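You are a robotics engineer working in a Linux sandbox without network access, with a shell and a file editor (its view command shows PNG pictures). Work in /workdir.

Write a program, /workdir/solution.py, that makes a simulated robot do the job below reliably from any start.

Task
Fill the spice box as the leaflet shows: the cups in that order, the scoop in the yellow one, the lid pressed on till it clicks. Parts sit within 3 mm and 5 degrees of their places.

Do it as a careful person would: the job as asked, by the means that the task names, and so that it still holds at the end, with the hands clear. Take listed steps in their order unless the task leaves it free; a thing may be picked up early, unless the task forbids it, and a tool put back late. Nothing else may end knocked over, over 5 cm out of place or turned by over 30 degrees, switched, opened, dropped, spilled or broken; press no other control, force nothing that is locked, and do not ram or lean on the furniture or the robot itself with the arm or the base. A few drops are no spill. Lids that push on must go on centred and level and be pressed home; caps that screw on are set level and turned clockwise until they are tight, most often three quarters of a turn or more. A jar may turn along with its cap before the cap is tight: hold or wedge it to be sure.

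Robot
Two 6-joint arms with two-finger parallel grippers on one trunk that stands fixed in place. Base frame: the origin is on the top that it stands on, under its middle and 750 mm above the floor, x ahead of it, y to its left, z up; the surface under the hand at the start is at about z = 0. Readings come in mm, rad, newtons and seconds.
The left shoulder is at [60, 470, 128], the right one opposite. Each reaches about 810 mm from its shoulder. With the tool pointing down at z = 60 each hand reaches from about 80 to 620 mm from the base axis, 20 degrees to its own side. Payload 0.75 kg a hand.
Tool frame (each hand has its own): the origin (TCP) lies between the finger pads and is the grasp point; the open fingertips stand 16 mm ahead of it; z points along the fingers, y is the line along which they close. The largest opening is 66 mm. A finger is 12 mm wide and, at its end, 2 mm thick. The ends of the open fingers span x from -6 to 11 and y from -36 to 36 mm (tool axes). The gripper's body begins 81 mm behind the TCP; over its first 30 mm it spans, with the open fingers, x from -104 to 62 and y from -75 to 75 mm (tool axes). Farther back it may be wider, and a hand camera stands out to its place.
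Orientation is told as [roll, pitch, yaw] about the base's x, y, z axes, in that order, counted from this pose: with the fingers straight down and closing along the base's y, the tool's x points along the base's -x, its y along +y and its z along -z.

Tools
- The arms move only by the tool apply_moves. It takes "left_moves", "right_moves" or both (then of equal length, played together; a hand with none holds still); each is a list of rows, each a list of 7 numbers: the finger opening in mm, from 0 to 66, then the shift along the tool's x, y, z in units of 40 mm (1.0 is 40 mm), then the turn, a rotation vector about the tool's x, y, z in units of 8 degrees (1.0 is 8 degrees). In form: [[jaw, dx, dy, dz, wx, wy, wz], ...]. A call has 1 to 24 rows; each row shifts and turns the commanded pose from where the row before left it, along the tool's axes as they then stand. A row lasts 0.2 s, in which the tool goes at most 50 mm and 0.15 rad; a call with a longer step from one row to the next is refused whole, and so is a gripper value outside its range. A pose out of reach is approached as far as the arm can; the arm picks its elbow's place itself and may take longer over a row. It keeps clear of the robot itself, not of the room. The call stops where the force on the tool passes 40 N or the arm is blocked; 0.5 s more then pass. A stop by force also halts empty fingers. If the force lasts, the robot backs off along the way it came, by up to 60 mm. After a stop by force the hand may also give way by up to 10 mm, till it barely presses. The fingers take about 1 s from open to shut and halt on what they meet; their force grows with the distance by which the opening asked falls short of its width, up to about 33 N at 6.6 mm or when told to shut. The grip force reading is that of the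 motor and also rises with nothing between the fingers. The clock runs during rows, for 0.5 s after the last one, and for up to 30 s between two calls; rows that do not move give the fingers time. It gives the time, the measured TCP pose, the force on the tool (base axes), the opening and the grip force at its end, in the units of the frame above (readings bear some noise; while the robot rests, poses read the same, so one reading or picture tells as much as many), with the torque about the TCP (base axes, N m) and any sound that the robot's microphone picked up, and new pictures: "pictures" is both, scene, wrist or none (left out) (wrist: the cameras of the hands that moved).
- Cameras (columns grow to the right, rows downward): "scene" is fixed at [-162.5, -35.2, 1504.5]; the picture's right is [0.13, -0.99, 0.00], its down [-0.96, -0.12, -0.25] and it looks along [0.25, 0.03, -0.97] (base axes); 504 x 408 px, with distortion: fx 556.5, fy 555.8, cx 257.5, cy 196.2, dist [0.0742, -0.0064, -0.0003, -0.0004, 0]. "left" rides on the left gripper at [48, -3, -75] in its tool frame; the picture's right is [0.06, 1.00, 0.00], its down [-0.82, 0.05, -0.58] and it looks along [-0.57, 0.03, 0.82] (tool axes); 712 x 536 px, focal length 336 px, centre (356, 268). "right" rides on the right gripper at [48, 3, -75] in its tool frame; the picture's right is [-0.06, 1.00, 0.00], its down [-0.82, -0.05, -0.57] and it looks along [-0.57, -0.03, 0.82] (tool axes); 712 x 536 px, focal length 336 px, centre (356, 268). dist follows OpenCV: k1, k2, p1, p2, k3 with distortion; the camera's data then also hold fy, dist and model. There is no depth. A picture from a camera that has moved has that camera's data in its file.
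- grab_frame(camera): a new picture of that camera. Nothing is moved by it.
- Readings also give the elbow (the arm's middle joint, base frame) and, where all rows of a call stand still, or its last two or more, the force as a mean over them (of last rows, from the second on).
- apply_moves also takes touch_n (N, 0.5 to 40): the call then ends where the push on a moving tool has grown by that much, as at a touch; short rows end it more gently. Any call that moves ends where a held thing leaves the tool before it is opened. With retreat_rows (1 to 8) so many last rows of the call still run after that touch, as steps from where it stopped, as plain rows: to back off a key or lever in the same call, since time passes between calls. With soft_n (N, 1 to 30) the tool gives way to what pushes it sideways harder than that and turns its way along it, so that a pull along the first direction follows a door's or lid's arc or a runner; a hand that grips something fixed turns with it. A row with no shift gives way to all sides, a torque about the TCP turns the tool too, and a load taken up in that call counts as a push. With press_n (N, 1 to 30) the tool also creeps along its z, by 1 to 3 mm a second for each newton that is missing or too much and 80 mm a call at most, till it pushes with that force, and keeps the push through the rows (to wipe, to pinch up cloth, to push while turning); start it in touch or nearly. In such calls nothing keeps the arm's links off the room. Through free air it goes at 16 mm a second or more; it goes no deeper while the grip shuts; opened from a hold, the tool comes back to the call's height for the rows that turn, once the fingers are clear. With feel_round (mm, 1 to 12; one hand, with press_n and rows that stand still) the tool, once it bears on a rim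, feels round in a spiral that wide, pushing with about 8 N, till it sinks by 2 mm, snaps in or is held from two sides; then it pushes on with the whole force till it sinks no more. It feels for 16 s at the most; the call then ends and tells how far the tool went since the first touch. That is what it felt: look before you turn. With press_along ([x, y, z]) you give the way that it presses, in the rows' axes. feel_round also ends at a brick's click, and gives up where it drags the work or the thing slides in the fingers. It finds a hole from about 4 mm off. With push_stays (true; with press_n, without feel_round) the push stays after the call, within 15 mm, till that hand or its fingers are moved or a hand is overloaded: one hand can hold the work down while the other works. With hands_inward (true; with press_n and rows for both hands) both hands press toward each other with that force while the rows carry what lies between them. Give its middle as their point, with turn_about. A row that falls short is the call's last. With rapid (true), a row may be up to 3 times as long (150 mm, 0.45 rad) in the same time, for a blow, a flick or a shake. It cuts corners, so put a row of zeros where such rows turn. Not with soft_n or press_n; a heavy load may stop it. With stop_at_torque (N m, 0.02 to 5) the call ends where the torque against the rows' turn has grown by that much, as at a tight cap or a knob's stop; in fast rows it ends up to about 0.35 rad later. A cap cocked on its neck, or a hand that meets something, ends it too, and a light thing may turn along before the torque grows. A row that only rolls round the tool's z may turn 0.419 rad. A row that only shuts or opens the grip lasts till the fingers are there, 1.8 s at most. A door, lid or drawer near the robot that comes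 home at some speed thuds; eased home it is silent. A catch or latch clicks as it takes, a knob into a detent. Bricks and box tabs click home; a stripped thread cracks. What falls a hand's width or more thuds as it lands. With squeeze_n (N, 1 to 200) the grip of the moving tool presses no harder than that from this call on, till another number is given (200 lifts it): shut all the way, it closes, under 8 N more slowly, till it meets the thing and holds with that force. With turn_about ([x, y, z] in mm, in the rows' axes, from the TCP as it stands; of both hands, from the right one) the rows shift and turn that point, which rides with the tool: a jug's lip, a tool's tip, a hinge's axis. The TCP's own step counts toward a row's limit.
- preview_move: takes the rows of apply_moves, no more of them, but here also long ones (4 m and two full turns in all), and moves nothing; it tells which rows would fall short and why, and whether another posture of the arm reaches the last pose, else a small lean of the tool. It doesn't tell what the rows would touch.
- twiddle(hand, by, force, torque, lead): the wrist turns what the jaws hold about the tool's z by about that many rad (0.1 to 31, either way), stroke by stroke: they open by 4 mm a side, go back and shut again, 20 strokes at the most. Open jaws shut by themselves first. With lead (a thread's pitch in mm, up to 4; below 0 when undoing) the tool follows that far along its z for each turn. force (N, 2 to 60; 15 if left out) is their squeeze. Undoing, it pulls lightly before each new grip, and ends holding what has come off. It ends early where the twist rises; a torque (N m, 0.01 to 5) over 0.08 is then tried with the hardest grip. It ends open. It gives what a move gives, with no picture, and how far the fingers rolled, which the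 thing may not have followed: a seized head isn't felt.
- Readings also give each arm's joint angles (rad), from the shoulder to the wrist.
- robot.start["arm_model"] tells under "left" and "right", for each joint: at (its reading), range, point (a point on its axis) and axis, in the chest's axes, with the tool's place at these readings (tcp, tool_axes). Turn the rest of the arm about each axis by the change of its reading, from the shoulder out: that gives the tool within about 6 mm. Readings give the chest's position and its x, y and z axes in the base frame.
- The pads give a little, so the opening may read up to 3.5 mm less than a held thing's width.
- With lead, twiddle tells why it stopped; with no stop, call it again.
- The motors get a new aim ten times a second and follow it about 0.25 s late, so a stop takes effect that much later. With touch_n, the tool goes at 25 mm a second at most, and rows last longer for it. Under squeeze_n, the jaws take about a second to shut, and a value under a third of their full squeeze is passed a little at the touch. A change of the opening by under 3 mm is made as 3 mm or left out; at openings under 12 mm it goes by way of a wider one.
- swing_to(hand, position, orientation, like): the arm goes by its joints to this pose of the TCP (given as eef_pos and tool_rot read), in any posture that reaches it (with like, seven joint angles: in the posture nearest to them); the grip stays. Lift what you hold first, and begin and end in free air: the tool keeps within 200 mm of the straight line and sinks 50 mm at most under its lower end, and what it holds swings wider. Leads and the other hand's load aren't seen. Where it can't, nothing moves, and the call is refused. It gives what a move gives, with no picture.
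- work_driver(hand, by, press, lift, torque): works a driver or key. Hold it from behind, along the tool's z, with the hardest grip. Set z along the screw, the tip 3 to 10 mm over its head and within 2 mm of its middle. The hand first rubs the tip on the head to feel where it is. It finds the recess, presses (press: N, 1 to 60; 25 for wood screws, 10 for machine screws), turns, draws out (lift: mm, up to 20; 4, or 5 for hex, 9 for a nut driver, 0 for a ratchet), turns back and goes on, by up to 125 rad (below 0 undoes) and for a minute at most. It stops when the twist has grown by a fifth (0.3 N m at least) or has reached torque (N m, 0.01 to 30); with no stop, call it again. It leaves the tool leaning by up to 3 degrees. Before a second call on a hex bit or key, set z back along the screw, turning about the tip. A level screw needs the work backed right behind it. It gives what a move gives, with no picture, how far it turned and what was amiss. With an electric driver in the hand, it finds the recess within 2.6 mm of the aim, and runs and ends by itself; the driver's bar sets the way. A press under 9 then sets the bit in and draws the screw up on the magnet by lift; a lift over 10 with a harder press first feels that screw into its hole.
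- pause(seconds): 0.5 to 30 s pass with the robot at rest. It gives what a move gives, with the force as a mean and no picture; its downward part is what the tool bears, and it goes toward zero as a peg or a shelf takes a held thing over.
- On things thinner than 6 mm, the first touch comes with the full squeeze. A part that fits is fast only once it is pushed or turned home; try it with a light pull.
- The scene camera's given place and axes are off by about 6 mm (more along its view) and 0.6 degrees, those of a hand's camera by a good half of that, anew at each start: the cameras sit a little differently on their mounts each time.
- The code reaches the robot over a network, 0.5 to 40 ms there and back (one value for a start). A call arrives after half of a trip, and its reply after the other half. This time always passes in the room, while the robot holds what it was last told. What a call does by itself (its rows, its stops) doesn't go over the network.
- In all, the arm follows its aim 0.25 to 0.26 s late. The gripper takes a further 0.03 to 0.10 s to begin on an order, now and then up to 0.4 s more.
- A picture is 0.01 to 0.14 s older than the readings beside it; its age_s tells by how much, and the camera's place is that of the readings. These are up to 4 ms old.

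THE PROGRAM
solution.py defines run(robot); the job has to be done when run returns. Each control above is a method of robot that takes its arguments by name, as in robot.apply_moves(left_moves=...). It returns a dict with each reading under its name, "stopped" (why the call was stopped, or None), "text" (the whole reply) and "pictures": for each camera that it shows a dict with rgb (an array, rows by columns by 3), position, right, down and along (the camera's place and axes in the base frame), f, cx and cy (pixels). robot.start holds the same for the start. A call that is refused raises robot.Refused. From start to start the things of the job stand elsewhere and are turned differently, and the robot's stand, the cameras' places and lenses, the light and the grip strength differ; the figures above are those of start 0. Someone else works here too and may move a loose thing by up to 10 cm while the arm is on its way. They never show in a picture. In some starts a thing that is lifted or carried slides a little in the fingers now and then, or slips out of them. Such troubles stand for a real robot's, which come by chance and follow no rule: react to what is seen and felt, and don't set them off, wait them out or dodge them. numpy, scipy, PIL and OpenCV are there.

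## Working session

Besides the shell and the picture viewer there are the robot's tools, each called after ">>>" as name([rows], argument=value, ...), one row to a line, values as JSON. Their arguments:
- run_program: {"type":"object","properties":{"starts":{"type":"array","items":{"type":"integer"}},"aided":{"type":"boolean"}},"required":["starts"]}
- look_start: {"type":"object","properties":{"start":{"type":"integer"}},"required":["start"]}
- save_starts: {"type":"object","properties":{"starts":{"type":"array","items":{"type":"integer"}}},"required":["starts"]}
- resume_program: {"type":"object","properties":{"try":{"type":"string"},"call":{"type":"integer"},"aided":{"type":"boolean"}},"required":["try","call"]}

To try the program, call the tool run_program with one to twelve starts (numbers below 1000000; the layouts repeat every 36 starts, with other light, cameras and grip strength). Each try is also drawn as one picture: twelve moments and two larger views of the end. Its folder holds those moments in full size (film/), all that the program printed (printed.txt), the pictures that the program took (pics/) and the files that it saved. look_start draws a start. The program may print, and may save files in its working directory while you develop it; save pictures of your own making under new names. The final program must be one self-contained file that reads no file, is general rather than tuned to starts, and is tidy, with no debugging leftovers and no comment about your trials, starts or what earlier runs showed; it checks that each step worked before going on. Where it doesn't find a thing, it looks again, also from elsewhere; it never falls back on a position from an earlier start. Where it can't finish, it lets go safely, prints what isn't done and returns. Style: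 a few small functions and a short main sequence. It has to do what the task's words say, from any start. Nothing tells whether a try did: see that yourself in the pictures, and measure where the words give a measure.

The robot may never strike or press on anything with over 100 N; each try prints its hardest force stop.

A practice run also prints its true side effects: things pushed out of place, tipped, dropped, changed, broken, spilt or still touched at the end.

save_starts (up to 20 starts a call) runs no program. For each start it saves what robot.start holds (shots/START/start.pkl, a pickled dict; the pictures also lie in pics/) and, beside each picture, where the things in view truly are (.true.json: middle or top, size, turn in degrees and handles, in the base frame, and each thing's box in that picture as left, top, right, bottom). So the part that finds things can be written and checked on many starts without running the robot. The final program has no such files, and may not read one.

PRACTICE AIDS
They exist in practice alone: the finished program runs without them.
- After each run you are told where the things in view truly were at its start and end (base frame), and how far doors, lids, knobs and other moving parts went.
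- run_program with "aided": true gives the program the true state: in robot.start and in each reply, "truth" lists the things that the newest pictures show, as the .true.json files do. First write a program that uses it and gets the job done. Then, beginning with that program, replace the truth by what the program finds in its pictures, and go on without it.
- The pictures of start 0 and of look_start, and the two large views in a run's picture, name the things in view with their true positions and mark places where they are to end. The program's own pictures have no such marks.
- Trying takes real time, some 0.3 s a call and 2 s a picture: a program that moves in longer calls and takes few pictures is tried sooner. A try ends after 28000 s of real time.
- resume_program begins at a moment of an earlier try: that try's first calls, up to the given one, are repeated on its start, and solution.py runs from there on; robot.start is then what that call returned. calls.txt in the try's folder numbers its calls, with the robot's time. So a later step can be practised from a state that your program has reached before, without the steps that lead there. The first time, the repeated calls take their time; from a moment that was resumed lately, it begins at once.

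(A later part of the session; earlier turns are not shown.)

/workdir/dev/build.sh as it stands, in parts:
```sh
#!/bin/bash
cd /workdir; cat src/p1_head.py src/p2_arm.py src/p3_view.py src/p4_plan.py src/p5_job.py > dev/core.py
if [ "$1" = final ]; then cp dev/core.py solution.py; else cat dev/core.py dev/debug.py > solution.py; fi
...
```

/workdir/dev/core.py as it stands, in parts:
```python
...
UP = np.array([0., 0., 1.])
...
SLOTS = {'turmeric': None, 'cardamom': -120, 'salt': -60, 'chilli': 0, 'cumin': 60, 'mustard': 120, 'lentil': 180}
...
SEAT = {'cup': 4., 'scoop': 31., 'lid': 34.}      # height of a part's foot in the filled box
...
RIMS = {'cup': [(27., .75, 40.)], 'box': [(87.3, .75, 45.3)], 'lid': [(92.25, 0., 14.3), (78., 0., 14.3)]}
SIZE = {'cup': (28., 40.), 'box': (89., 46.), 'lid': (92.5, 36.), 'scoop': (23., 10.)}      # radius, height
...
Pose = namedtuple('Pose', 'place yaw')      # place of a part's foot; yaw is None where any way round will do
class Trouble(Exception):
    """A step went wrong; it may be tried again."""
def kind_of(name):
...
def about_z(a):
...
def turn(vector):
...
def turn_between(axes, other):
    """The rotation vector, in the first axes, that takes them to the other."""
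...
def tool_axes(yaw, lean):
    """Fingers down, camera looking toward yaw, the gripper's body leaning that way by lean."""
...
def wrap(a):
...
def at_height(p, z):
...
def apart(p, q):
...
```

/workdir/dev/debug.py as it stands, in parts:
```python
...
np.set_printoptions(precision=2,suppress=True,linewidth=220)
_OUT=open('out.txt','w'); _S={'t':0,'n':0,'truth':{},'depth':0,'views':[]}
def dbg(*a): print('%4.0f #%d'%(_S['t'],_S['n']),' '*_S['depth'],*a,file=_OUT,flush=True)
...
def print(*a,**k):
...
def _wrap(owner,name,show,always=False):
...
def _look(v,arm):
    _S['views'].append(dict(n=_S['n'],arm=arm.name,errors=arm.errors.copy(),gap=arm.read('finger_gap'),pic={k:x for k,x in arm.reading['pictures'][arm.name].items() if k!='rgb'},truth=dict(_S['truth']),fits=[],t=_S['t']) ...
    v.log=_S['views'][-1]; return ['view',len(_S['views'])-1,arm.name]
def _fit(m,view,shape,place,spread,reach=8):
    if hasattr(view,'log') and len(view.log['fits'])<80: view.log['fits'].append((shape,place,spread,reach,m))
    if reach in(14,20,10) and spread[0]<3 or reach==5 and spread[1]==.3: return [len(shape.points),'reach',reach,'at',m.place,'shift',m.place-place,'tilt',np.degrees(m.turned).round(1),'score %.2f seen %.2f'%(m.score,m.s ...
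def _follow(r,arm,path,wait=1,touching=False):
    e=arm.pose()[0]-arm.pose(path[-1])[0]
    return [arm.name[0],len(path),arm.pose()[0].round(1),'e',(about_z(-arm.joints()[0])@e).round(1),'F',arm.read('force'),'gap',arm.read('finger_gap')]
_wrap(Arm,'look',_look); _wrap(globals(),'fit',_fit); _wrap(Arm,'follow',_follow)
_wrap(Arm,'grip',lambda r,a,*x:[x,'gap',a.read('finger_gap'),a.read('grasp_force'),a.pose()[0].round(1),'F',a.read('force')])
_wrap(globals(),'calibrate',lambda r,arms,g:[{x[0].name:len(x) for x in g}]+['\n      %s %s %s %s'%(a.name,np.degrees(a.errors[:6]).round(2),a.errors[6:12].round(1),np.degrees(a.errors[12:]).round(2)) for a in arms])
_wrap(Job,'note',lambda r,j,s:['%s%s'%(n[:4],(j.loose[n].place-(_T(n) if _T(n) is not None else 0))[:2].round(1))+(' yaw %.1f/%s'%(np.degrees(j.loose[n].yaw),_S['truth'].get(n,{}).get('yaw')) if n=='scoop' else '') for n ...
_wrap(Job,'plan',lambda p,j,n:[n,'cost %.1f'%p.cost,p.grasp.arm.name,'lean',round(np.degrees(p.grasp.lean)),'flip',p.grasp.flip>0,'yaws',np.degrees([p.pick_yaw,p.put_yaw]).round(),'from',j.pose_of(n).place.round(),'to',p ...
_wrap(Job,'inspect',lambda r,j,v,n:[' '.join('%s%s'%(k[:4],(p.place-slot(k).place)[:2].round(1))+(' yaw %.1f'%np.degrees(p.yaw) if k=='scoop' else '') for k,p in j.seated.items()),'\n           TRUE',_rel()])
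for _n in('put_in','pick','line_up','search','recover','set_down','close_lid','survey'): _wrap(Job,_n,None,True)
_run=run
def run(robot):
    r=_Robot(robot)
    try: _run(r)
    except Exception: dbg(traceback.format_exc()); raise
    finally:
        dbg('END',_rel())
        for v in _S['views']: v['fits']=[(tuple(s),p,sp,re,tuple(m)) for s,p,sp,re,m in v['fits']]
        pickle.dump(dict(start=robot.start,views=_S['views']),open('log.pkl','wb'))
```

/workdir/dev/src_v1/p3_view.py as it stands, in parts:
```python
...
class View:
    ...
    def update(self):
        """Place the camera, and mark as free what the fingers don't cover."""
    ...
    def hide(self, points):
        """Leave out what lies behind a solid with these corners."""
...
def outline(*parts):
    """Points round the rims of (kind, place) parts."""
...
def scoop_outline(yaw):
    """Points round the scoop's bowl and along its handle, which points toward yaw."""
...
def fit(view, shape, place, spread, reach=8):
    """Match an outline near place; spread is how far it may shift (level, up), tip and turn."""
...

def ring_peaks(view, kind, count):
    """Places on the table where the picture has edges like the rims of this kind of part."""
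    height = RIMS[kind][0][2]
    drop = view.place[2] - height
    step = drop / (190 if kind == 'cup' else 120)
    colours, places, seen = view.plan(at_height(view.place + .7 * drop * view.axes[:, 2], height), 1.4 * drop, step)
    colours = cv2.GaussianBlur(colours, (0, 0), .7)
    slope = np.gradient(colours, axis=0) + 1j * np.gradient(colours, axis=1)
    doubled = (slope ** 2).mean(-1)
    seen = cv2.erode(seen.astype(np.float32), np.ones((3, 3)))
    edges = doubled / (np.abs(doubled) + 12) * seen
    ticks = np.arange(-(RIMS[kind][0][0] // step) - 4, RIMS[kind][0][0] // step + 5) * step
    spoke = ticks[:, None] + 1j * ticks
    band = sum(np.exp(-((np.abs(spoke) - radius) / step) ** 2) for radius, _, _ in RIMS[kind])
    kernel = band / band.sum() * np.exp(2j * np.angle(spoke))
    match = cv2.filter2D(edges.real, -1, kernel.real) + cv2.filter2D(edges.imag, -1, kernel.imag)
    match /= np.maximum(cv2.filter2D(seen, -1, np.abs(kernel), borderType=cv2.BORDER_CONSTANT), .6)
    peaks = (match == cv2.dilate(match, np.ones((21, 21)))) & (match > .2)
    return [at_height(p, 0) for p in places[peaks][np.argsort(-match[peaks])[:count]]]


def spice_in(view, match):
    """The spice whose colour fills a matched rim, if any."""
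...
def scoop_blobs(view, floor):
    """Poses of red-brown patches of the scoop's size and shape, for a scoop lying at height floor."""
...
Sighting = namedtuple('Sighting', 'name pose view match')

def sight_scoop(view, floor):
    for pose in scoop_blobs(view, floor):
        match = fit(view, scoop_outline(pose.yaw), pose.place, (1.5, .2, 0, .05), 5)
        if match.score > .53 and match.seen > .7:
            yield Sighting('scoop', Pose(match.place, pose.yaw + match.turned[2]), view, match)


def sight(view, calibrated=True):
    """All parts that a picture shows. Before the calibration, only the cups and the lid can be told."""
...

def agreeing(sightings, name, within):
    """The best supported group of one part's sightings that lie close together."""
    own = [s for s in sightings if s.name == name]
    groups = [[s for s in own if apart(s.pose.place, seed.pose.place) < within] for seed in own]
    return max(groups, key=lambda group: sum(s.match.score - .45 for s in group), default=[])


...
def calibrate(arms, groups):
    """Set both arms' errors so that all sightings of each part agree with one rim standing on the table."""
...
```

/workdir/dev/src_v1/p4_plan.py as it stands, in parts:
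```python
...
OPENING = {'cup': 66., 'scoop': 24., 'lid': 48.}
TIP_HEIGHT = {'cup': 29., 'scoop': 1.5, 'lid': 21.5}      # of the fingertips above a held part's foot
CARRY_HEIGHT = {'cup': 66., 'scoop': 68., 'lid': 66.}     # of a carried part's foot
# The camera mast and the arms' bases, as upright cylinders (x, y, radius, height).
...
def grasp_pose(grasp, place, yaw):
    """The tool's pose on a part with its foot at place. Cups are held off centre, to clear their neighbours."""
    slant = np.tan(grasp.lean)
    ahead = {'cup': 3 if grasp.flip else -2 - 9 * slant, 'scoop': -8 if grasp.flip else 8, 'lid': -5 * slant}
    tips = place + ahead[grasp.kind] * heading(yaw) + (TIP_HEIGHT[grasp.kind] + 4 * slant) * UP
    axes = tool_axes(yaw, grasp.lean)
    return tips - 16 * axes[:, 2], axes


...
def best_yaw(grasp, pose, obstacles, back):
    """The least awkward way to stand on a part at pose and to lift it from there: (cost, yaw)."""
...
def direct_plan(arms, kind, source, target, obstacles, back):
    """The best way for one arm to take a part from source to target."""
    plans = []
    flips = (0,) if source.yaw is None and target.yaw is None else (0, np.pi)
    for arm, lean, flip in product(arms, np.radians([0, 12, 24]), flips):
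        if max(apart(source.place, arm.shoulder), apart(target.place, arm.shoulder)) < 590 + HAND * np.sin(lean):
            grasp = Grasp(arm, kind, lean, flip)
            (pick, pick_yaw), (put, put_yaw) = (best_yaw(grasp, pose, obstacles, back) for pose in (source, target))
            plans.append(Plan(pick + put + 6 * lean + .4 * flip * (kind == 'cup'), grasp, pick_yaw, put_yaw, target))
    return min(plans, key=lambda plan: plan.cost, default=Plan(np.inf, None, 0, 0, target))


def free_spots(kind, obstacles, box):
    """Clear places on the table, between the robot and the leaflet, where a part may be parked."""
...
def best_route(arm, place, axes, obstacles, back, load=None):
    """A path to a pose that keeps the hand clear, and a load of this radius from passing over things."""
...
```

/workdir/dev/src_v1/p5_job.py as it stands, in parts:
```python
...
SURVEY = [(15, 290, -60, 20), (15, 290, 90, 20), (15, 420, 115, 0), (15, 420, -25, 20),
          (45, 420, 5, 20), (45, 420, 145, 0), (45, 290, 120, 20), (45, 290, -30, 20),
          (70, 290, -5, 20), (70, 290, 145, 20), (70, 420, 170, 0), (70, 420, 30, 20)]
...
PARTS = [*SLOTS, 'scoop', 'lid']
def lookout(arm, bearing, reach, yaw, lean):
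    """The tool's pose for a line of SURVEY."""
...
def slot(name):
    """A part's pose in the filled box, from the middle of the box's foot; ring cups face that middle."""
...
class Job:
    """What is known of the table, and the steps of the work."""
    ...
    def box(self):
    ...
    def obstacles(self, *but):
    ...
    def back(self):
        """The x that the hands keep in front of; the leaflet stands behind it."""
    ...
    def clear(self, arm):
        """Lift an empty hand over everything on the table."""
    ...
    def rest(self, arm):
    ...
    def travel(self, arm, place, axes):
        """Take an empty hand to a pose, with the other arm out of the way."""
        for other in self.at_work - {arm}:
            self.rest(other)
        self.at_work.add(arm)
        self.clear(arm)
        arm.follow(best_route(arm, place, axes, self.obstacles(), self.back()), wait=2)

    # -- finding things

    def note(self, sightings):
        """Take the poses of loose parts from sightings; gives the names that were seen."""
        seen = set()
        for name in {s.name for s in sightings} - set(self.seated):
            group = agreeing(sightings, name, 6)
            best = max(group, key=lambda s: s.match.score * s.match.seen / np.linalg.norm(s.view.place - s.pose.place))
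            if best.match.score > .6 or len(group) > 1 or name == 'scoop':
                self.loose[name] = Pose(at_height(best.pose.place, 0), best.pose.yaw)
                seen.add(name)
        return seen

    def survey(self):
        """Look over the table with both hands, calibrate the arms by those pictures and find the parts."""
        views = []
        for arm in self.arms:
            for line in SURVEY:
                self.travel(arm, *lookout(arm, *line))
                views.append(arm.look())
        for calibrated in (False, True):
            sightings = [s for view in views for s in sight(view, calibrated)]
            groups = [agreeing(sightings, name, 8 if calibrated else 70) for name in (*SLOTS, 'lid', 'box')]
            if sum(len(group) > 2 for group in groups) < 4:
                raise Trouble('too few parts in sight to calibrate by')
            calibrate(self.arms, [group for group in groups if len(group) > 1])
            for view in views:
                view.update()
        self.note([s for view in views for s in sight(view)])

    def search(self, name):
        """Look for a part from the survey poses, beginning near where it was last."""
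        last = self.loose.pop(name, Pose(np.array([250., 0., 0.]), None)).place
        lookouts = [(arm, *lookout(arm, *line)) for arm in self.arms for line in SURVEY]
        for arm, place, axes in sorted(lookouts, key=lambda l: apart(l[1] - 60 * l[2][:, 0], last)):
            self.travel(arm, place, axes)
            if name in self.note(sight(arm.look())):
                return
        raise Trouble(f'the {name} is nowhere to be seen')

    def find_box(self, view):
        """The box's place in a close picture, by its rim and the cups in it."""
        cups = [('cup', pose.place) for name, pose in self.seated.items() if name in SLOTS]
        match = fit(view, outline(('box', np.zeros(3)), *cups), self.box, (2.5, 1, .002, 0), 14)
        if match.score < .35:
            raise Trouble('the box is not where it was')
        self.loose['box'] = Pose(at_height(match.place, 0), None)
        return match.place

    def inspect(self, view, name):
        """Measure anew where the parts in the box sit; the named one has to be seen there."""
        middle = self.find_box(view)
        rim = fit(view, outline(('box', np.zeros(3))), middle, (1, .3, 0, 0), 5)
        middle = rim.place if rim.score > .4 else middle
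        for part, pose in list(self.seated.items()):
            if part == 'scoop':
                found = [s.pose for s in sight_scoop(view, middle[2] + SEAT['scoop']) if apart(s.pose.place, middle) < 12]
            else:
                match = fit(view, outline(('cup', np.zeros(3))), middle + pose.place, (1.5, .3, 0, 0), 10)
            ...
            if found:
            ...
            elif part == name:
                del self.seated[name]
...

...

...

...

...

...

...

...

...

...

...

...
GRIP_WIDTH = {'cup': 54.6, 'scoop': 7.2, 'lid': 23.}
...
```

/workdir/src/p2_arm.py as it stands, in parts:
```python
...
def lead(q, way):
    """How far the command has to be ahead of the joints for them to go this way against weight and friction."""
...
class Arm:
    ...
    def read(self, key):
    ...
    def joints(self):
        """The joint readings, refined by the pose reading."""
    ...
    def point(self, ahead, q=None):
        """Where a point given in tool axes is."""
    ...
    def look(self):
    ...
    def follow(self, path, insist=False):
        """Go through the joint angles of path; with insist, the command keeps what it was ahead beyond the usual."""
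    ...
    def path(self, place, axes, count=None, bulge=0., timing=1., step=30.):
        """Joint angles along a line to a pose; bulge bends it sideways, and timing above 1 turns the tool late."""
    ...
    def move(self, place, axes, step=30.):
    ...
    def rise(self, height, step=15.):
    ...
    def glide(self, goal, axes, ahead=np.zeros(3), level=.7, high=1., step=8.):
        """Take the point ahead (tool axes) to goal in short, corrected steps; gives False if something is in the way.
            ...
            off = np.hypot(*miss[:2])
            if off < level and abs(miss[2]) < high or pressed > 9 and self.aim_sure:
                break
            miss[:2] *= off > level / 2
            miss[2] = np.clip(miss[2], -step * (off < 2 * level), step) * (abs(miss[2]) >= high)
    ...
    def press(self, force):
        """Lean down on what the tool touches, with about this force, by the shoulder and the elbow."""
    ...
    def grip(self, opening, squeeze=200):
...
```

```bash
cd /workdir; python3 - <<'E'
p='src/p2_arm.py'; s=open(p).read()
s=s.replace("""            if off < level and abs(miss[2]) < high or pressed > 9 and self.aim_sure:
                break
""","""            if pressed > 7 and self.aim_sure:
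                self.follow([q])
                break
            if off < level and abs(miss[2]) < high:
                break
""")
open(p,'w').write(s)

p='src/p3_view.py'; s=open(p).read()
s=s.replace('''def ring_peaks(view, kind, count):
    """Places on the table where the picture has edges like the rims of this kind of part."""
    height = RIMS[kind][0][2]
''','''def ring_peaks(view, kind, floor):
    """Places at height floor where the picture has edges like the rims of this kind of part."""
    height = floor + RIMS[kind][0][2]
''')
s=s.replace("return [at_height(p, 0) for p in places[peaks][np.argsort(-match[peaks])[:count]]]","return [at_height(p, floor) for p in places[peaks][np.argsort(-match[peaks])[:9 if kind == 'cup' else 2]]]")
a=s.index("def sight_scoop("); b=s.index("def agreeing(")
s=s[:a]+'''def sight(view, kind, floor=0., spread=(4, 2.5, .01, 0), least=.52):
    """The parts of one kind that a picture shows standing at height floor."""
    if kind == 'scoop':
        for pose in scoop_blobs(view, floor):
            match = fit(view, scoop_outline(pose.yaw), pose.place, (1.5, .2, 0, .05), 5)
            if match.score > least and match.seen > .7:
                yield Sighting(kind, Pose(match.place, pose.yaw + match.turned[2]), view, match)
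        return
    for place in ring_peaks(view, kind, floor):
        match = fit(view, outline((kind, np.zeros(3))), place, spread, 7 if kind == 'cup' else 14)
        if match.score > least and match.seen > (.65 if kind == 'cup' else .5):
            name = spice_in(view, match) if kind == 'cup' else kind
            if name:
                yield Sighting(name, Pose(match.place, None), view, match)


def track(view, name, pose):
    """A part's pose, if the picture shows it close to where it is expected."""
    kind = kind_of(name)
    if kind == 'scoop':
        return next((s.pose for s in sight(view, kind, pose.place[2], least=.4) if apart(s.pose.place, pose.place) < 12), None)
    match = fit(view, outline((kind, np.zeros(3))), pose.place, (2, .7, 0, 0), 12)
    if match.score > .42 and match.seen > .45 and (kind != 'cup' or spice_in(view, match) == name):
        return Pose(match.place, pose.yaw)


'''+s[b:]
open(p,'w').write(s)

p='src/p4_plan.py'; s=open(p).read()
s=s.replace("""CARRY_HEIGHT =""","""GRIP_WIDTH = {'cup': 54.6, 'scoop': 7.2, 'lid': 23.}      # as the opening reads with the part held
SQUEEZE = 20
CARRY_HEIGHT =""")
s=s.replace("-2 - 9 * slant","-3 - 9 * slant")
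open(p,'w').write(s)
E
python3 - <<'E'
p='/workdir/src/p5_job.py'; s=open(p).read()
a=s.index("    # -- finding things")
s=s[:a]+'''    # -- finding things

    def floor(self, name, place):
        """The height that a part's foot has at a place."""
        inside = name != 'box' and 'box' in self.loose and apart(place, self.box) < 89
        return SEAT[kind_of(name)] if inside else 0.

    def note(self, views, wanted=None):
        """Take the poses of loose parts from pictures; the wanted one may be in the box. Gives the names seen."""
        sightings = [s for view in views for kind in SIZE for s in sight(view, kind)]
        if wanted in PARTS:
            sightings += [s for view in views for s in sight(view, kind_of(wanted), SEAT[kind_of(wanted)])]
        sightings = [s for s in sightings if abs(s.pose.place[2] - self.floor(s.name, s.pose.place)) < 7]
        seen = set()
        for name in {s.name for s in sightings} - set(self.seated):
            group = agreeing(sightings, name, 6)
            best = max(group, key=lambda s: s.match.score * s.match.seen / np.linalg.norm(s.view.place - s.pose.place))
            if best.match.score > .6 or len(group) > 1:
                self.record(name, best.pose)
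                seen.add(name)
        return seen

    def record(self, name, pose):
        self.loose[name] = Pose(at_height(pose.place, self.floor(name, pose.place)), pose.yaw if name == 'scoop' else None)

    def survey(self):
        """Look over the table with both hands, calibrate the arms by those pictures and find the parts."""
        views = []
        for arm in self.arms:
            for line in SURVEY:
                self.travel(arm, *lookout(arm, *line))
                views.append(arm.look())
        for kinds, spread, within in ((('cup', 'lid'), (15, 15, .06, 0), 70), (RIMS, (4, 2.5, .01, 0), 8)):
            sightings = [s for view in views for kind in kinds for s in sight(view, kind, 0., spread)]
            groups = [agreeing(sightings, name, within) for name in (*SLOTS, 'lid', 'box')]
            if sum(len(group) > 2 for group in groups) < 4:
                raise Trouble('too few parts in sight to calibrate by')
            calibrate(self.arms, [group for group in groups if len(group) > 1])
            for view in views:
                view.update()
        self.note(views)

    def search(self, name):
        """Look for a part from the survey poses, beginning near where it was last."""
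        last = self.loose.pop(name, Pose(np.array([250., 0., 0.]), None)).place
        lookouts = [(arm, *lookout(arm, *line)) for arm in self.arms for line in SURVEY]
        for arm, place, axes in sorted(lookouts, key=lambda l: apart(l[1] - 60 * l[2][:, 0], last)):
            self.travel(arm, place, axes)
            if name in self.note([arm.look()], name):
                return
        raise Trouble(f'the {name} is nowhere to be seen')

    def find_box(self, view):
        """The box's place in a close picture, by its rim and the cups in it."""
        cups = [('cup', pose.place) for name, pose in self.seated.items() if name in SLOTS]
        match = fit(view, outline(('box', np.zeros(3)), *cups), self.box, (2.5, 1, .002, 0), 14)
        if match.score < .3:
            raise Trouble('the box is not where it was')
        self.record('box', Pose(match.place, None))
        return match.place

    def inspect(self, view, name):
        """Measure anew where the parts in the box sit; the named one has to be seen there."""
        middle = self.find_box(view)
        rim = fit(view, outline(('box', np.zeros(3))), middle, (1, 1, 0, 0), 6)
        middle = rim.place if rim.score > .4 else middle
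        for part, pose in list(self.seated.items()):
            found = track(view, part, Pose(middle + pose.place, pose.yaw))
            if found:
                self.seated[part] = Pose(at_height(found.place - middle, pose.place[2]), found.yaw)
            elif part == name:
                self.record(name, self.pose_of(name))
                del self.seated[name]
                raise Trouble(f'the {name} is not in its place')

    def off_by(self, name):
        """How far a seated part is from its slot, as a share of what is allowed."""
        pose, goal = self.seated[name], slot(name)
        return max(apart(pose.place, goal.place) / 3, abs(wrap(pose.yaw - goal.yaw)) / np.radians(5) if name == 'scoop' else 0)

    # -- handling

    def pose_of(self, name):
        if name in self.seated:
            return Pose(self.box + self.seated[name].place, self.seated[name].yaw)
        return self.loose[name]

    def plan(self, name):
        """How to take a part to its slot, or to a free spot first where no arm can do both ends well."""
        kind, source, target = kind_of(name), self.pose_of(name), Pose(self.box + slot(name).place, slot(name).yaw)
        at_source = self.obstacles(name, 'box' if source.place[2] else None)
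        at_box, around = self.obstacles(name, 'box'), self.obstacles(name)
        best = direct_plan(self.arms, kind, source, target, (at_source, at_box), self.back())
        total = best.cost
        if total > 12 and name not in self.seated:
            for place in free_spots(kind, around, self.box):
                spot = Pose(place, target.yaw if kind == 'scoop' else None)
                first = direct_plan(self.arms, kind, source, spot, (at_source, around), self.back())
                cost = first.cost + 8 + (apart(place, source.place) + apart(place, target.place)) / 200
                if cost < total:
                    cost += direct_plan(self.arms, kind, spot, target, (around, at_box), self.back()).cost
                    best, total = (first, cost) if cost < total else (best, total)
        if total > 100:
            raise Trouble(f'the {name} is out of reach')
        return best

    def look_again(self, arm, name):
        """Check a part's pose from close by; gives how far it was off."""
        before, view = self.pose_of(name), arm.look()
        if name in self.seated:
            self.inspect(view, name)
        else:
            seen, found = self.note([view]), track(view, name, before)
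            if found:
                self.record(name, found)
            elif name not in seen:
                self.search(name)
                return np.inf
        after = self.pose_of(name)
        return apart(before.place, after.place) + (20 * abs(wrap(after.yaw - before.yaw)) if name == 'scoop' else 0)

    def pick(self, name, plan):
        """Grip a part; gives its foot in tool axes, or None if it wasn't where the plan had it."""
        grasp, arm, kind = plan.grasp, plan.grasp.arm, plan.grasp.kind

        def stance(above):
            pose = self.pose_of(name)
            place, axes = grasp_pose(grasp, pose.place, plan.pick_yaw if pose.yaw is None else pose.yaw + grasp.flip)
            return place + above * UP, axes

        inside = self.pose_of(name).place[2] > 0
        top = max(SIZE[kind][1], 46 - self.pose_of(name).place[2] if inside else 0) - TIP_HEIGHT[kind]
        self.travel(arm, *stance(110 - stance(0)[0][2]))
        if self.look_again(arm, name) > 15:
            return None
        arm.move(*stance(top + 16), step=14)
        if self.look_again(arm, name) > 5:
            return None
        opening = GRIP_WIDTH[kind] + 7 if inside and kind != 'lid' else OPENING[kind]
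        if opening < 66:
            arm.grip(opening)
        if not arm.glide(*stance(0), level=.7 if inside else 1.):
            raise Trouble(f'the fingers are blocked over the {name}')
        arm.grip(0, SQUEEZE)
        if abs(arm.read('finger_gap') - GRIP_WIDTH[kind]) > 2.5:
            raise Trouble(f'the fingers missed the {name}')
        arm.held_width = arm.read('finger_gap')
        place, axes = arm.pose()
        return (self.pose_of(name).place - place) @ axes * [1, 0, 1]

    def held(self, view, kind, foot):
        """The held part's foot (tool axes) and its tilt, as the picture shows them; hides the part in the view."""
        place, axes = view.arm.pose(view.q)
        if kind == 'scoop':
            return foot, np.zeros(3)
        shape = outline((kind, np.zeros(3)))
        match = fit(view, shape, place + axes @ foot, (2, 3, .06, 0), 20)
        if match.score < .35 or np.linalg.norm(match.turned) > .25:
            raise Trouble(f'the {kind} is not as it should be in the fingers')
        if kind == 'cup':
            body = np.vstack([shape.points, shape.points * [1, 1, 0]]) * [1.08, 1.08, 1]
            view.hide(match.place + body @ turn(match.turned).T)
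        return (match.place - place) @ axes, match.turned

    def line_up(self, arm, name, foot, above):
        """Hold a part level over its slot, by eye; gives its foot anew, the tool's axes and the box's middle."""
        for _ in range(4):
            view = arm.look()
            foot, tilt = self.held(view, kind_of(name), foot)
            middle, axes = self.find_box(view), turn(-tilt) @ arm.pose()[1]
            target = middle + at_height(slot(name).place, above)
            if np.linalg.norm(tilt) < .03 and apart(target, arm.point(foot)) < 5:
                break
            arm.move(target - axes @ foot, axes, 6)
        return foot, axes, middle

    def roomiest(self, name):
        """The place near a cup's slot that leaves most room to the wall and to the cups around."""
        goal = slot(name).place
        others = np.array([pose.place[:2] for part, pose in self.seated.items() if part != name]).reshape(-1, 2)

        def merit(shift):
            place = goal[:2] + shift
            room = min(58.5 - np.hypot(*place), *(np.hypot(*(others - place).T) - 56), 1.2)
            return room - .25 * np.hypot(*shift)

        return goal + at_height(max(product(np.arange(-2, 2.1, .25), repeat=2), key=merit), 0)

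    def seat(self, arm, name, foot):
        """Lower a held part into its slot."""
        goal = slot(name).place
        entry = at_height(self.roomiest(name) if name in SLOTS else goal, 37)
        for _ in range(3):
            foot, axes, middle = self.line_up(arm, name, foot, 54)
            if arm.glide(middle + entry, axes, foot, high=2.5, step=6) and arm.glide(middle + goal + .5 * UP, axes, foot):
                return
            arm.rise(56 - arm.point(foot)[2], 8)
        raise Trouble(f'the {name} does not go in')

    def press_home(self, arm):
        """Press the lid down, harder and harder, till it clicks."""
        heard = ''
        for force in range(6, 36, 3):
            heard = arm.press(force)
            if heard or arm.read('force')[2] > 32:
                break
        arm.press(0)
        if 'snap' not in heard and 'click' not in heard:
            raise Trouble('the lid does not click')

    def carry(self, name, plan, foot):
        """Lift a gripped part and take it over the plan's target."""
        arm, kind = plan.grasp.arm, plan.grasp.kind
        arm.rise(CARRY_HEIGHT[kind] - arm.point(foot)[2])
        axes = tool_axes(plan.put_yaw, plan.grasp.lean)
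        place = at_height(plan.target.place, CARRY_HEIGHT[kind]) - axes @ foot
        arm.follow(best_route(arm, place, axes, self.obstacles(name), self.back(), SIZE[kind][0]))
        arm.move(place - (CARRY_HEIGHT[kind] - 55) * UP, axes, 8)

    def park(self, arm, name, foot):
        """Set a held part on the table under it."""
        place, axes = at_height(arm.point(foot), 0), arm.pose()[1]
        arm.move(place + 12 * UP - axes @ foot, axes, 10)
        arm.glide(place, axes, foot, level=3)
        self.loose[name] = Pose(place, np.arctan2(*axes[1::-1, 0]) + np.pi if name == 'scoop' else None)
        arm.grip(OPENING[kind_of(name)])

    def transfer(self, name):
        """One go at taking a part to its slot, or nearer to it."""
        kind, plan = kind_of(name), self.plan(name)
        arm, foot = plan.grasp.arm, self.pick(name, plan)
        if foot is None:
            return
        self.in_hand = arm, foot
        if name in self.seated:
            self.record(name, self.pose_of(name))
            del self.seated[name]
            goal, axes = self.box + slot(name).place, tool_axes(plan.put_yaw, plan.grasp.lean)
            arm.glide(goal + 3 * UP, axes, foot, high=2)
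            arm.glide(goal + .5 * UP, axes, foot)
        else:
            self.carry(name, plan, foot)
            if not plan.target.place[2]:
                self.park(arm, name, foot)
                self.loose[name] = plan.target
                return
            self.seat(arm, name, foot)
        if name == 'lid':
            self.press_home(arm)
        arm.grip(GRIP_WIDTH[kind] + 5.5)
        del self.loose[name]
        self.seated[name] = slot(name)
        self.clear(arm)
        if name != 'lid':
            self.inspect(arm.look(), name)

    def recover(self, name):
        """After trouble: put down what a hand still holds, and find a part that was dropped."""
        for arm in self.at_work:
            if arm.held_width is not None:
                foot, axes = self.in_hand[1], arm.pose()[1]
                arm.rise(max(0, 66 - arm.point(foot)[2]))
                spot = min(free_spots(kind_of(name), self.obstacles(name), self.box),
                           key=lambda p: apart(p, arm.pose()[0]) + 3 * max(0, apart(p, arm.shoulder) - 520))
                arm.move(at_height(spot, 66) - axes @ foot, axes)
                self.park(arm, name, foot)
            elif arm.opening == 0:
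                arm.grip(GRIP_WIDTH[kind_of(name)] + 5.5)
                if name not in self.seated:
                    self.record(name, Pose(arm.pose()[0], 0.))
            else:
                continue
            self.clear(arm)
            if name not in self.note([arm.look()], name) | set(self.seated):
                self.search(name)

    def put_in(self, name):
        """Go on until a part sits in its slot."""
        for attempt in range(8):
            try:
                for needed in ('box', name):
                    if needed not in {**self.loose, **self.seated}:
                        self.search(needed)
                self.transfer(name)
            except Trouble as trouble:
                print(f'{name}: {trouble}')
                self.recover(name)
            if name in self.seated and self.off_by(name) < (.6 if attempt < 2 else .8):
                return
        raise Trouble(f'the {name} could not be put in its place')


def run(robot):
    job, to_do = Job(robot), list(PARTS)
    try:
        job.survey()
        while to_do:
            job.put_in(to_do[0])
            to_do.pop(0)
    except (Trouble, robot.Refused) as trouble:
        print(f'Stopped: {trouble}. Not done: {", ".join(to_do)}.')
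    for arm in job.arms:
        job.rest(arm)
'''
open(p,'w').write(s)
p='/workdir/src/p4_plan.py'; s=open(p).read()
s=s.replace('''    """The best way for one arm to take a part from source to target."""''','''    """The best way for one arm to take a part from source to target, given the obstacles at each."""''')
s=s.replace("(best_yaw(grasp, pose, obstacles, back) for pose in (source, target))","(best_yaw(grasp, *end, back) for end in zip((source, target), obstacles))")
open(p,'w').write(s)

p='/workdir/dev/debug.py'; s=open(p).read()
s=s.replace("'views':[]}","'views':[],'moves':[]}")
s=s.replace("pic={k:x for k,x in arm.reading['pictures'][arm.name].items() if k!='rgb'}","q=v.q,pic=dict(f=v.f,cx=v.middle[0]+.5,cy=v.middle[1]+.5)")
s=s.replace("""def _follow(r,arm,path,wait=1,touching=False):
    e=arm.pose()[0]-arm.pose(path[-1])[0]
    return [arm.name[0],len(path),arm.pose()[0].round(1),'e',(about_z(-arm.joints()[0])@e).round(1),'F',arm.read('force'),'gap',arm.read('finger_gap')]
""","""def _follow(r,arm,path,insist=False):
    q=arm.joints(); e=arm.pose(q)[0]-arm.pose(path[-1])[0]; _S['moves'].append((_S['n'],arm.name,insist,arm.aim_sure,arm.held_width,np.array(path),arm.aim.copy(),arm.way.copy(),q))
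    return ['~' if insist else '',arm.name[0],len(path),arm.pose()[0].round(1),'e',(about_z(-q[0])@e).round(1),'x',((arm.aim-q-lead(q,arm.way))*1e3).round().astype(int),''.join('-0+'[int(w)+1] for w in arm.way),'F',arm.read('force')]
_wrap(Arm,'glide',lambda r,arm,goal,axes,ahead=np.zeros(3),**k:[r,'miss',(arm.point(ahead)-goal).round(1),'tilt',np.degrees(turn_between(axes,arm.pose()[1])).round(1)])
_wrap(Arm,'press',lambda r,arm,f:[f,r,arm.pose()[0].round(1),'F',arm.read('force'),(arm.joints()*1e3).round(1)])
""")
s=s.replace("_wrap(Job,'note',lambda r,j,s:","_wrap(Job,'note',lambda r,j,*s:")
s=s.replace("'set_down','close_lid',","'park','press_home',")
s=s.replace("if reach in(14,20,10) and spread[0]<3 or reach==5 and spread[1]==.3:","if reach in(14,20,12,6) and spread[0]<3:")
s=s.replace("views=_S['views'])","views=_S['views'],moves=_S['moves'])")
open(p,'w').write(s)
E
cd /workdir; dev/build.sh; python3 -m pyflakes dev/core.py 2>&1 | head
```

```text
1026 dev/core.py
python3.13: No module named pyflakes
```

>>> run_program(starts=[1,14], aided=true)

```text
start 1: the program crashed; ended at 5 s after 3 calls; force stops 0; side effects: none; picture: runs/015_start1/film.png
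truly, at the start (base frame, mm): turmeric cup middle [96.0, -241.0, 20.0], turned -155.0 degrees; chilli cup middle [148.0, 317.0, 20.0], turned 1.0 degrees; salt cup middle [372.0, -365.0, 20.0], turned 90.0 degrees; cardamom cup middle [132.0, 183.0, 20.0], turned 6.0 degrees; lentil cup middle [414.0, 173.0, 20.0], turned 117.0 degrees; mustard cup middle [372.0, 393.0, 20.0], turned 96.0 degrees; cumin cup middle [230.0, 422.0, 20.0], turned 95.0 degrees; spice scoop middle [205.0, -295.0, 5.0], turned 169.0 degrees; spice box lid middle [359.0, -205.0, 18.0], turned -102.0 degrees; spice box middle [310.0, 25.0, 23.0], turned -90.0 degrees; spice box leaflet middle [584.0, 25.0, 133.0], turned -90.0 degrees; rice tin middle [231.0, -490.0, 23.0], turned -90.0 degrees; stew tin middle [361.0, -500.0, 23.0], turned -90.0 degrees
truly, at the end (base frame, mm): turmeric cup middle [96.0, -241.0, 20.0], turned -155.0 degrees; chilli cup middle [148.0, 317.0, 20.0], turned 1.0 degrees; salt cup middle [372.0, -365.0, 20.0], turned 90.0 degrees; cardamom cup middle [132.0, 183.0, 20.0], turned 6.0 degrees; lentil cup middle [414.0, 173.0, 20.0], turned 117.0 degrees; mustard cup middle [372.0, 393.0, 20.0], turned 96.0 degrees; cumin cup middle [230.0, 422.0, 20.0], turned 95.0 degrees; spice scoop middle [205.0, -295.0, 5.0], turned 169.0 degrees; spice box lid middle [359.0, -205.0, 18.0], turned -102.0 degrees; stew tin middle [361.0, -500.0, 23.0], turned -90.0 degrees; spice box middle [310.0, 25.0, 23.0], turned -90.0 degrees; tiffin lid middle [483.0, -555.0, 18.0], turned -90.0 degrees; rice tin middle [231.0, -490.0, 23.0], turned -90.0 degrees; dal tin middle [376.0, -630.0, 23.0], turned -90.0 degrees; tiffin carrier middle [237.0, -630.0, 70.0], turned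 -90.0 degrees; spice box leaflet middle [584.0, 25.0, 133.0], turned -90.0 degrees
Traceback (most recent call last):
  File "solution.py", line 1095, in run
    try: _run(r)
         ~~~~^^^
  File "solution.py", line 1019, in run
    job.survey()
    ~~~~~~~~~~^^
  File "solution.py", line 1059, in w
    try: r=f(*a,**k)
           ~^^^^^^^^
  File "solution.py", line 754, in survey
    self.travel(arm, *lookout(arm, *line))
    ~~~~~~~~~~~^^^^^^^^^^^^^^^^^^^^^^^^^^^
  File "solution.py", line 722, in travel
    arm.follow(best_route(arm, place, axes, self.obstacles(), self.back()), wait=2)
    ~~~~~~~~~~^^^^^^^^^^^^^^^^^^^^^^^^^^^^^^^^^^^^^^^^^^^^^^^^^^^^^^^^^^^^^^^^^^^^^
  File "solution.py", line 1059, in w
    try: r=f(*a,**k)
           ~^^^^^^^^
TypeError: Arm.follow() got an unexpected keyword argument 'wait'

start 14: the program crashed; ended at 5 s after 3 calls; force stops 0; side effects: none; picture: runs/015_start14/film.png
truly, at the start (base frame, mm): turmeric cup middle [398.0, -348.0, 20.0], turned 180.0 degrees; chilli cup middle [275.0, 312.0, 20.0], turned -178.0 degrees; salt cup middle [116.0, -59.0, 20.0], turned -6.0 degrees; cardamom cup middle [225.0, -126.0, 20.0], turned -169.0 degrees; lentil cup middle [432.0, 252.0, 20.0], turned -19.0 degrees; mustard cup middle [159.0, 124.0, 20.0], turned -12.0 degrees; cumin cup middle [252.0, 202.0, 20.0], turned 84.0 degrees; spice scoop middle [147.0, -252.0, 5.0], turned 6.0 degrees; spice box lid middle [385.0, -210.0, 18.0], turned -90.0 degrees; spice box middle [310.0, 25.0, 23.0], turned -90.0 degrees; spice box leaflet middle [584.0, 25.0, 133.0], turned -90.0 degrees; stew tin middle [361.0, -500.0, 23.0], turned -90.0 degrees; rice tin middle [231.0, -490.0, 23.0], turned -90.0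 degrees; tiffin lid middle [483.0, -555.0, 18.0], turned -90.0 degrees
truly, at the end (base frame, mm): turmeric cup middle [398.0, -348.0, 20.0], turned 180.0 degrees; chilli cup middle [275.0, 312.0, 20.0], turned -178.0 degrees; salt cup middle [116.0, -59.0, 20.0], turned -6.0 degrees; cardamom cup middle [225.0, -126.0, 20.0], turned -169.0 degrees; lentil cup middle [432.0, 252.0, 20.0], turned -19.0 degrees; mustard cup middle [159.0, 124.0, 20.0], turned -12.0 degrees; cumin cup middle [252.0, 202.0, 20.0], turned 84.0 degrees; spice scoop middle [147.0, -252.0, 5.0], turned 6.0 degrees; spice box lid middle [385.0, -210.0, 18.0], turned -90.0 degrees; spice box middle [310.0, 25.0, 23.0], turned -90.0 degrees; stew tin middle [361.0, -500.0, 23.0], turned -90.0 degrees; tiffin lid middle [483.0, -555.0, 18.0], turned -90.0 degrees; spice box leaflet middle [584.0, 25.0, 133.0], turned -90.0 degrees; rice tin middle [231.0, -490.0, 23.0], turned -90.0 degrees; dal tin middle [376.0, -630.0, 23.0], turned -90.0 degrees; tiffin carrier middle [237.0, -630.0, 70.0], turned -90.0 degrees
Traceback (most recent call last):
  File "solution.py", line 1095, in run
    try: _run(r)
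         ~~~~^^^
  File "solution.py", line 1019, in run
    job.survey()
    ~~~~~~~~~~^^
  File "solution.py", line 1059, in w
    try: r=f(*a,**k)
           ~^^^^^^^^
  File "solution.py", line 754, in survey
    self.travel(arm, *lookout(arm, *line))
    ~~~~~~~~~~~^^^^^^^^^^^^^^^^^^^^^^^^^^^
  File "solution.py", line 722, in travel
    arm.follow(best_route(arm, place, axes, self.obstacles(), self.back()), wait=2)
    ~~~~~~~~~~^^^^^^^^^^^^^^^^^^^^^^^^^^^^^^^^^^^^^^^^^^^^^^^^^^^^^^^^^^^^^^^^^^^^^
  File "solution.py", line 1059, in w
    try: r=f(*a,**k)
           ~^^^^^^^^
TypeError: Arm.follow() got an unexpected keyword argument 'wait'
```

```bash
cd /workdir; for s in 1 14; do grep -E "put_in|PRINT|inspect|TRUE|!!|END|Error|press|calibrate|^      " runs/015_start$s/out.txt | cut -c1-200 | awk 'NR<=60'; done
```

```text
         ~~~~^^^
           ~^^^^^^^^
           ~^^^^^^^^
TypeError: Arm.follow() got an unexpected keyword argument 'wait'
   5 #3  END 
         ~~~~^^^
           ~^^^^^^^^
           ~^^^^^^^^
TypeError: Arm.follow() got an unexpected keyword argument 'wait'
   5 #3  END 
```

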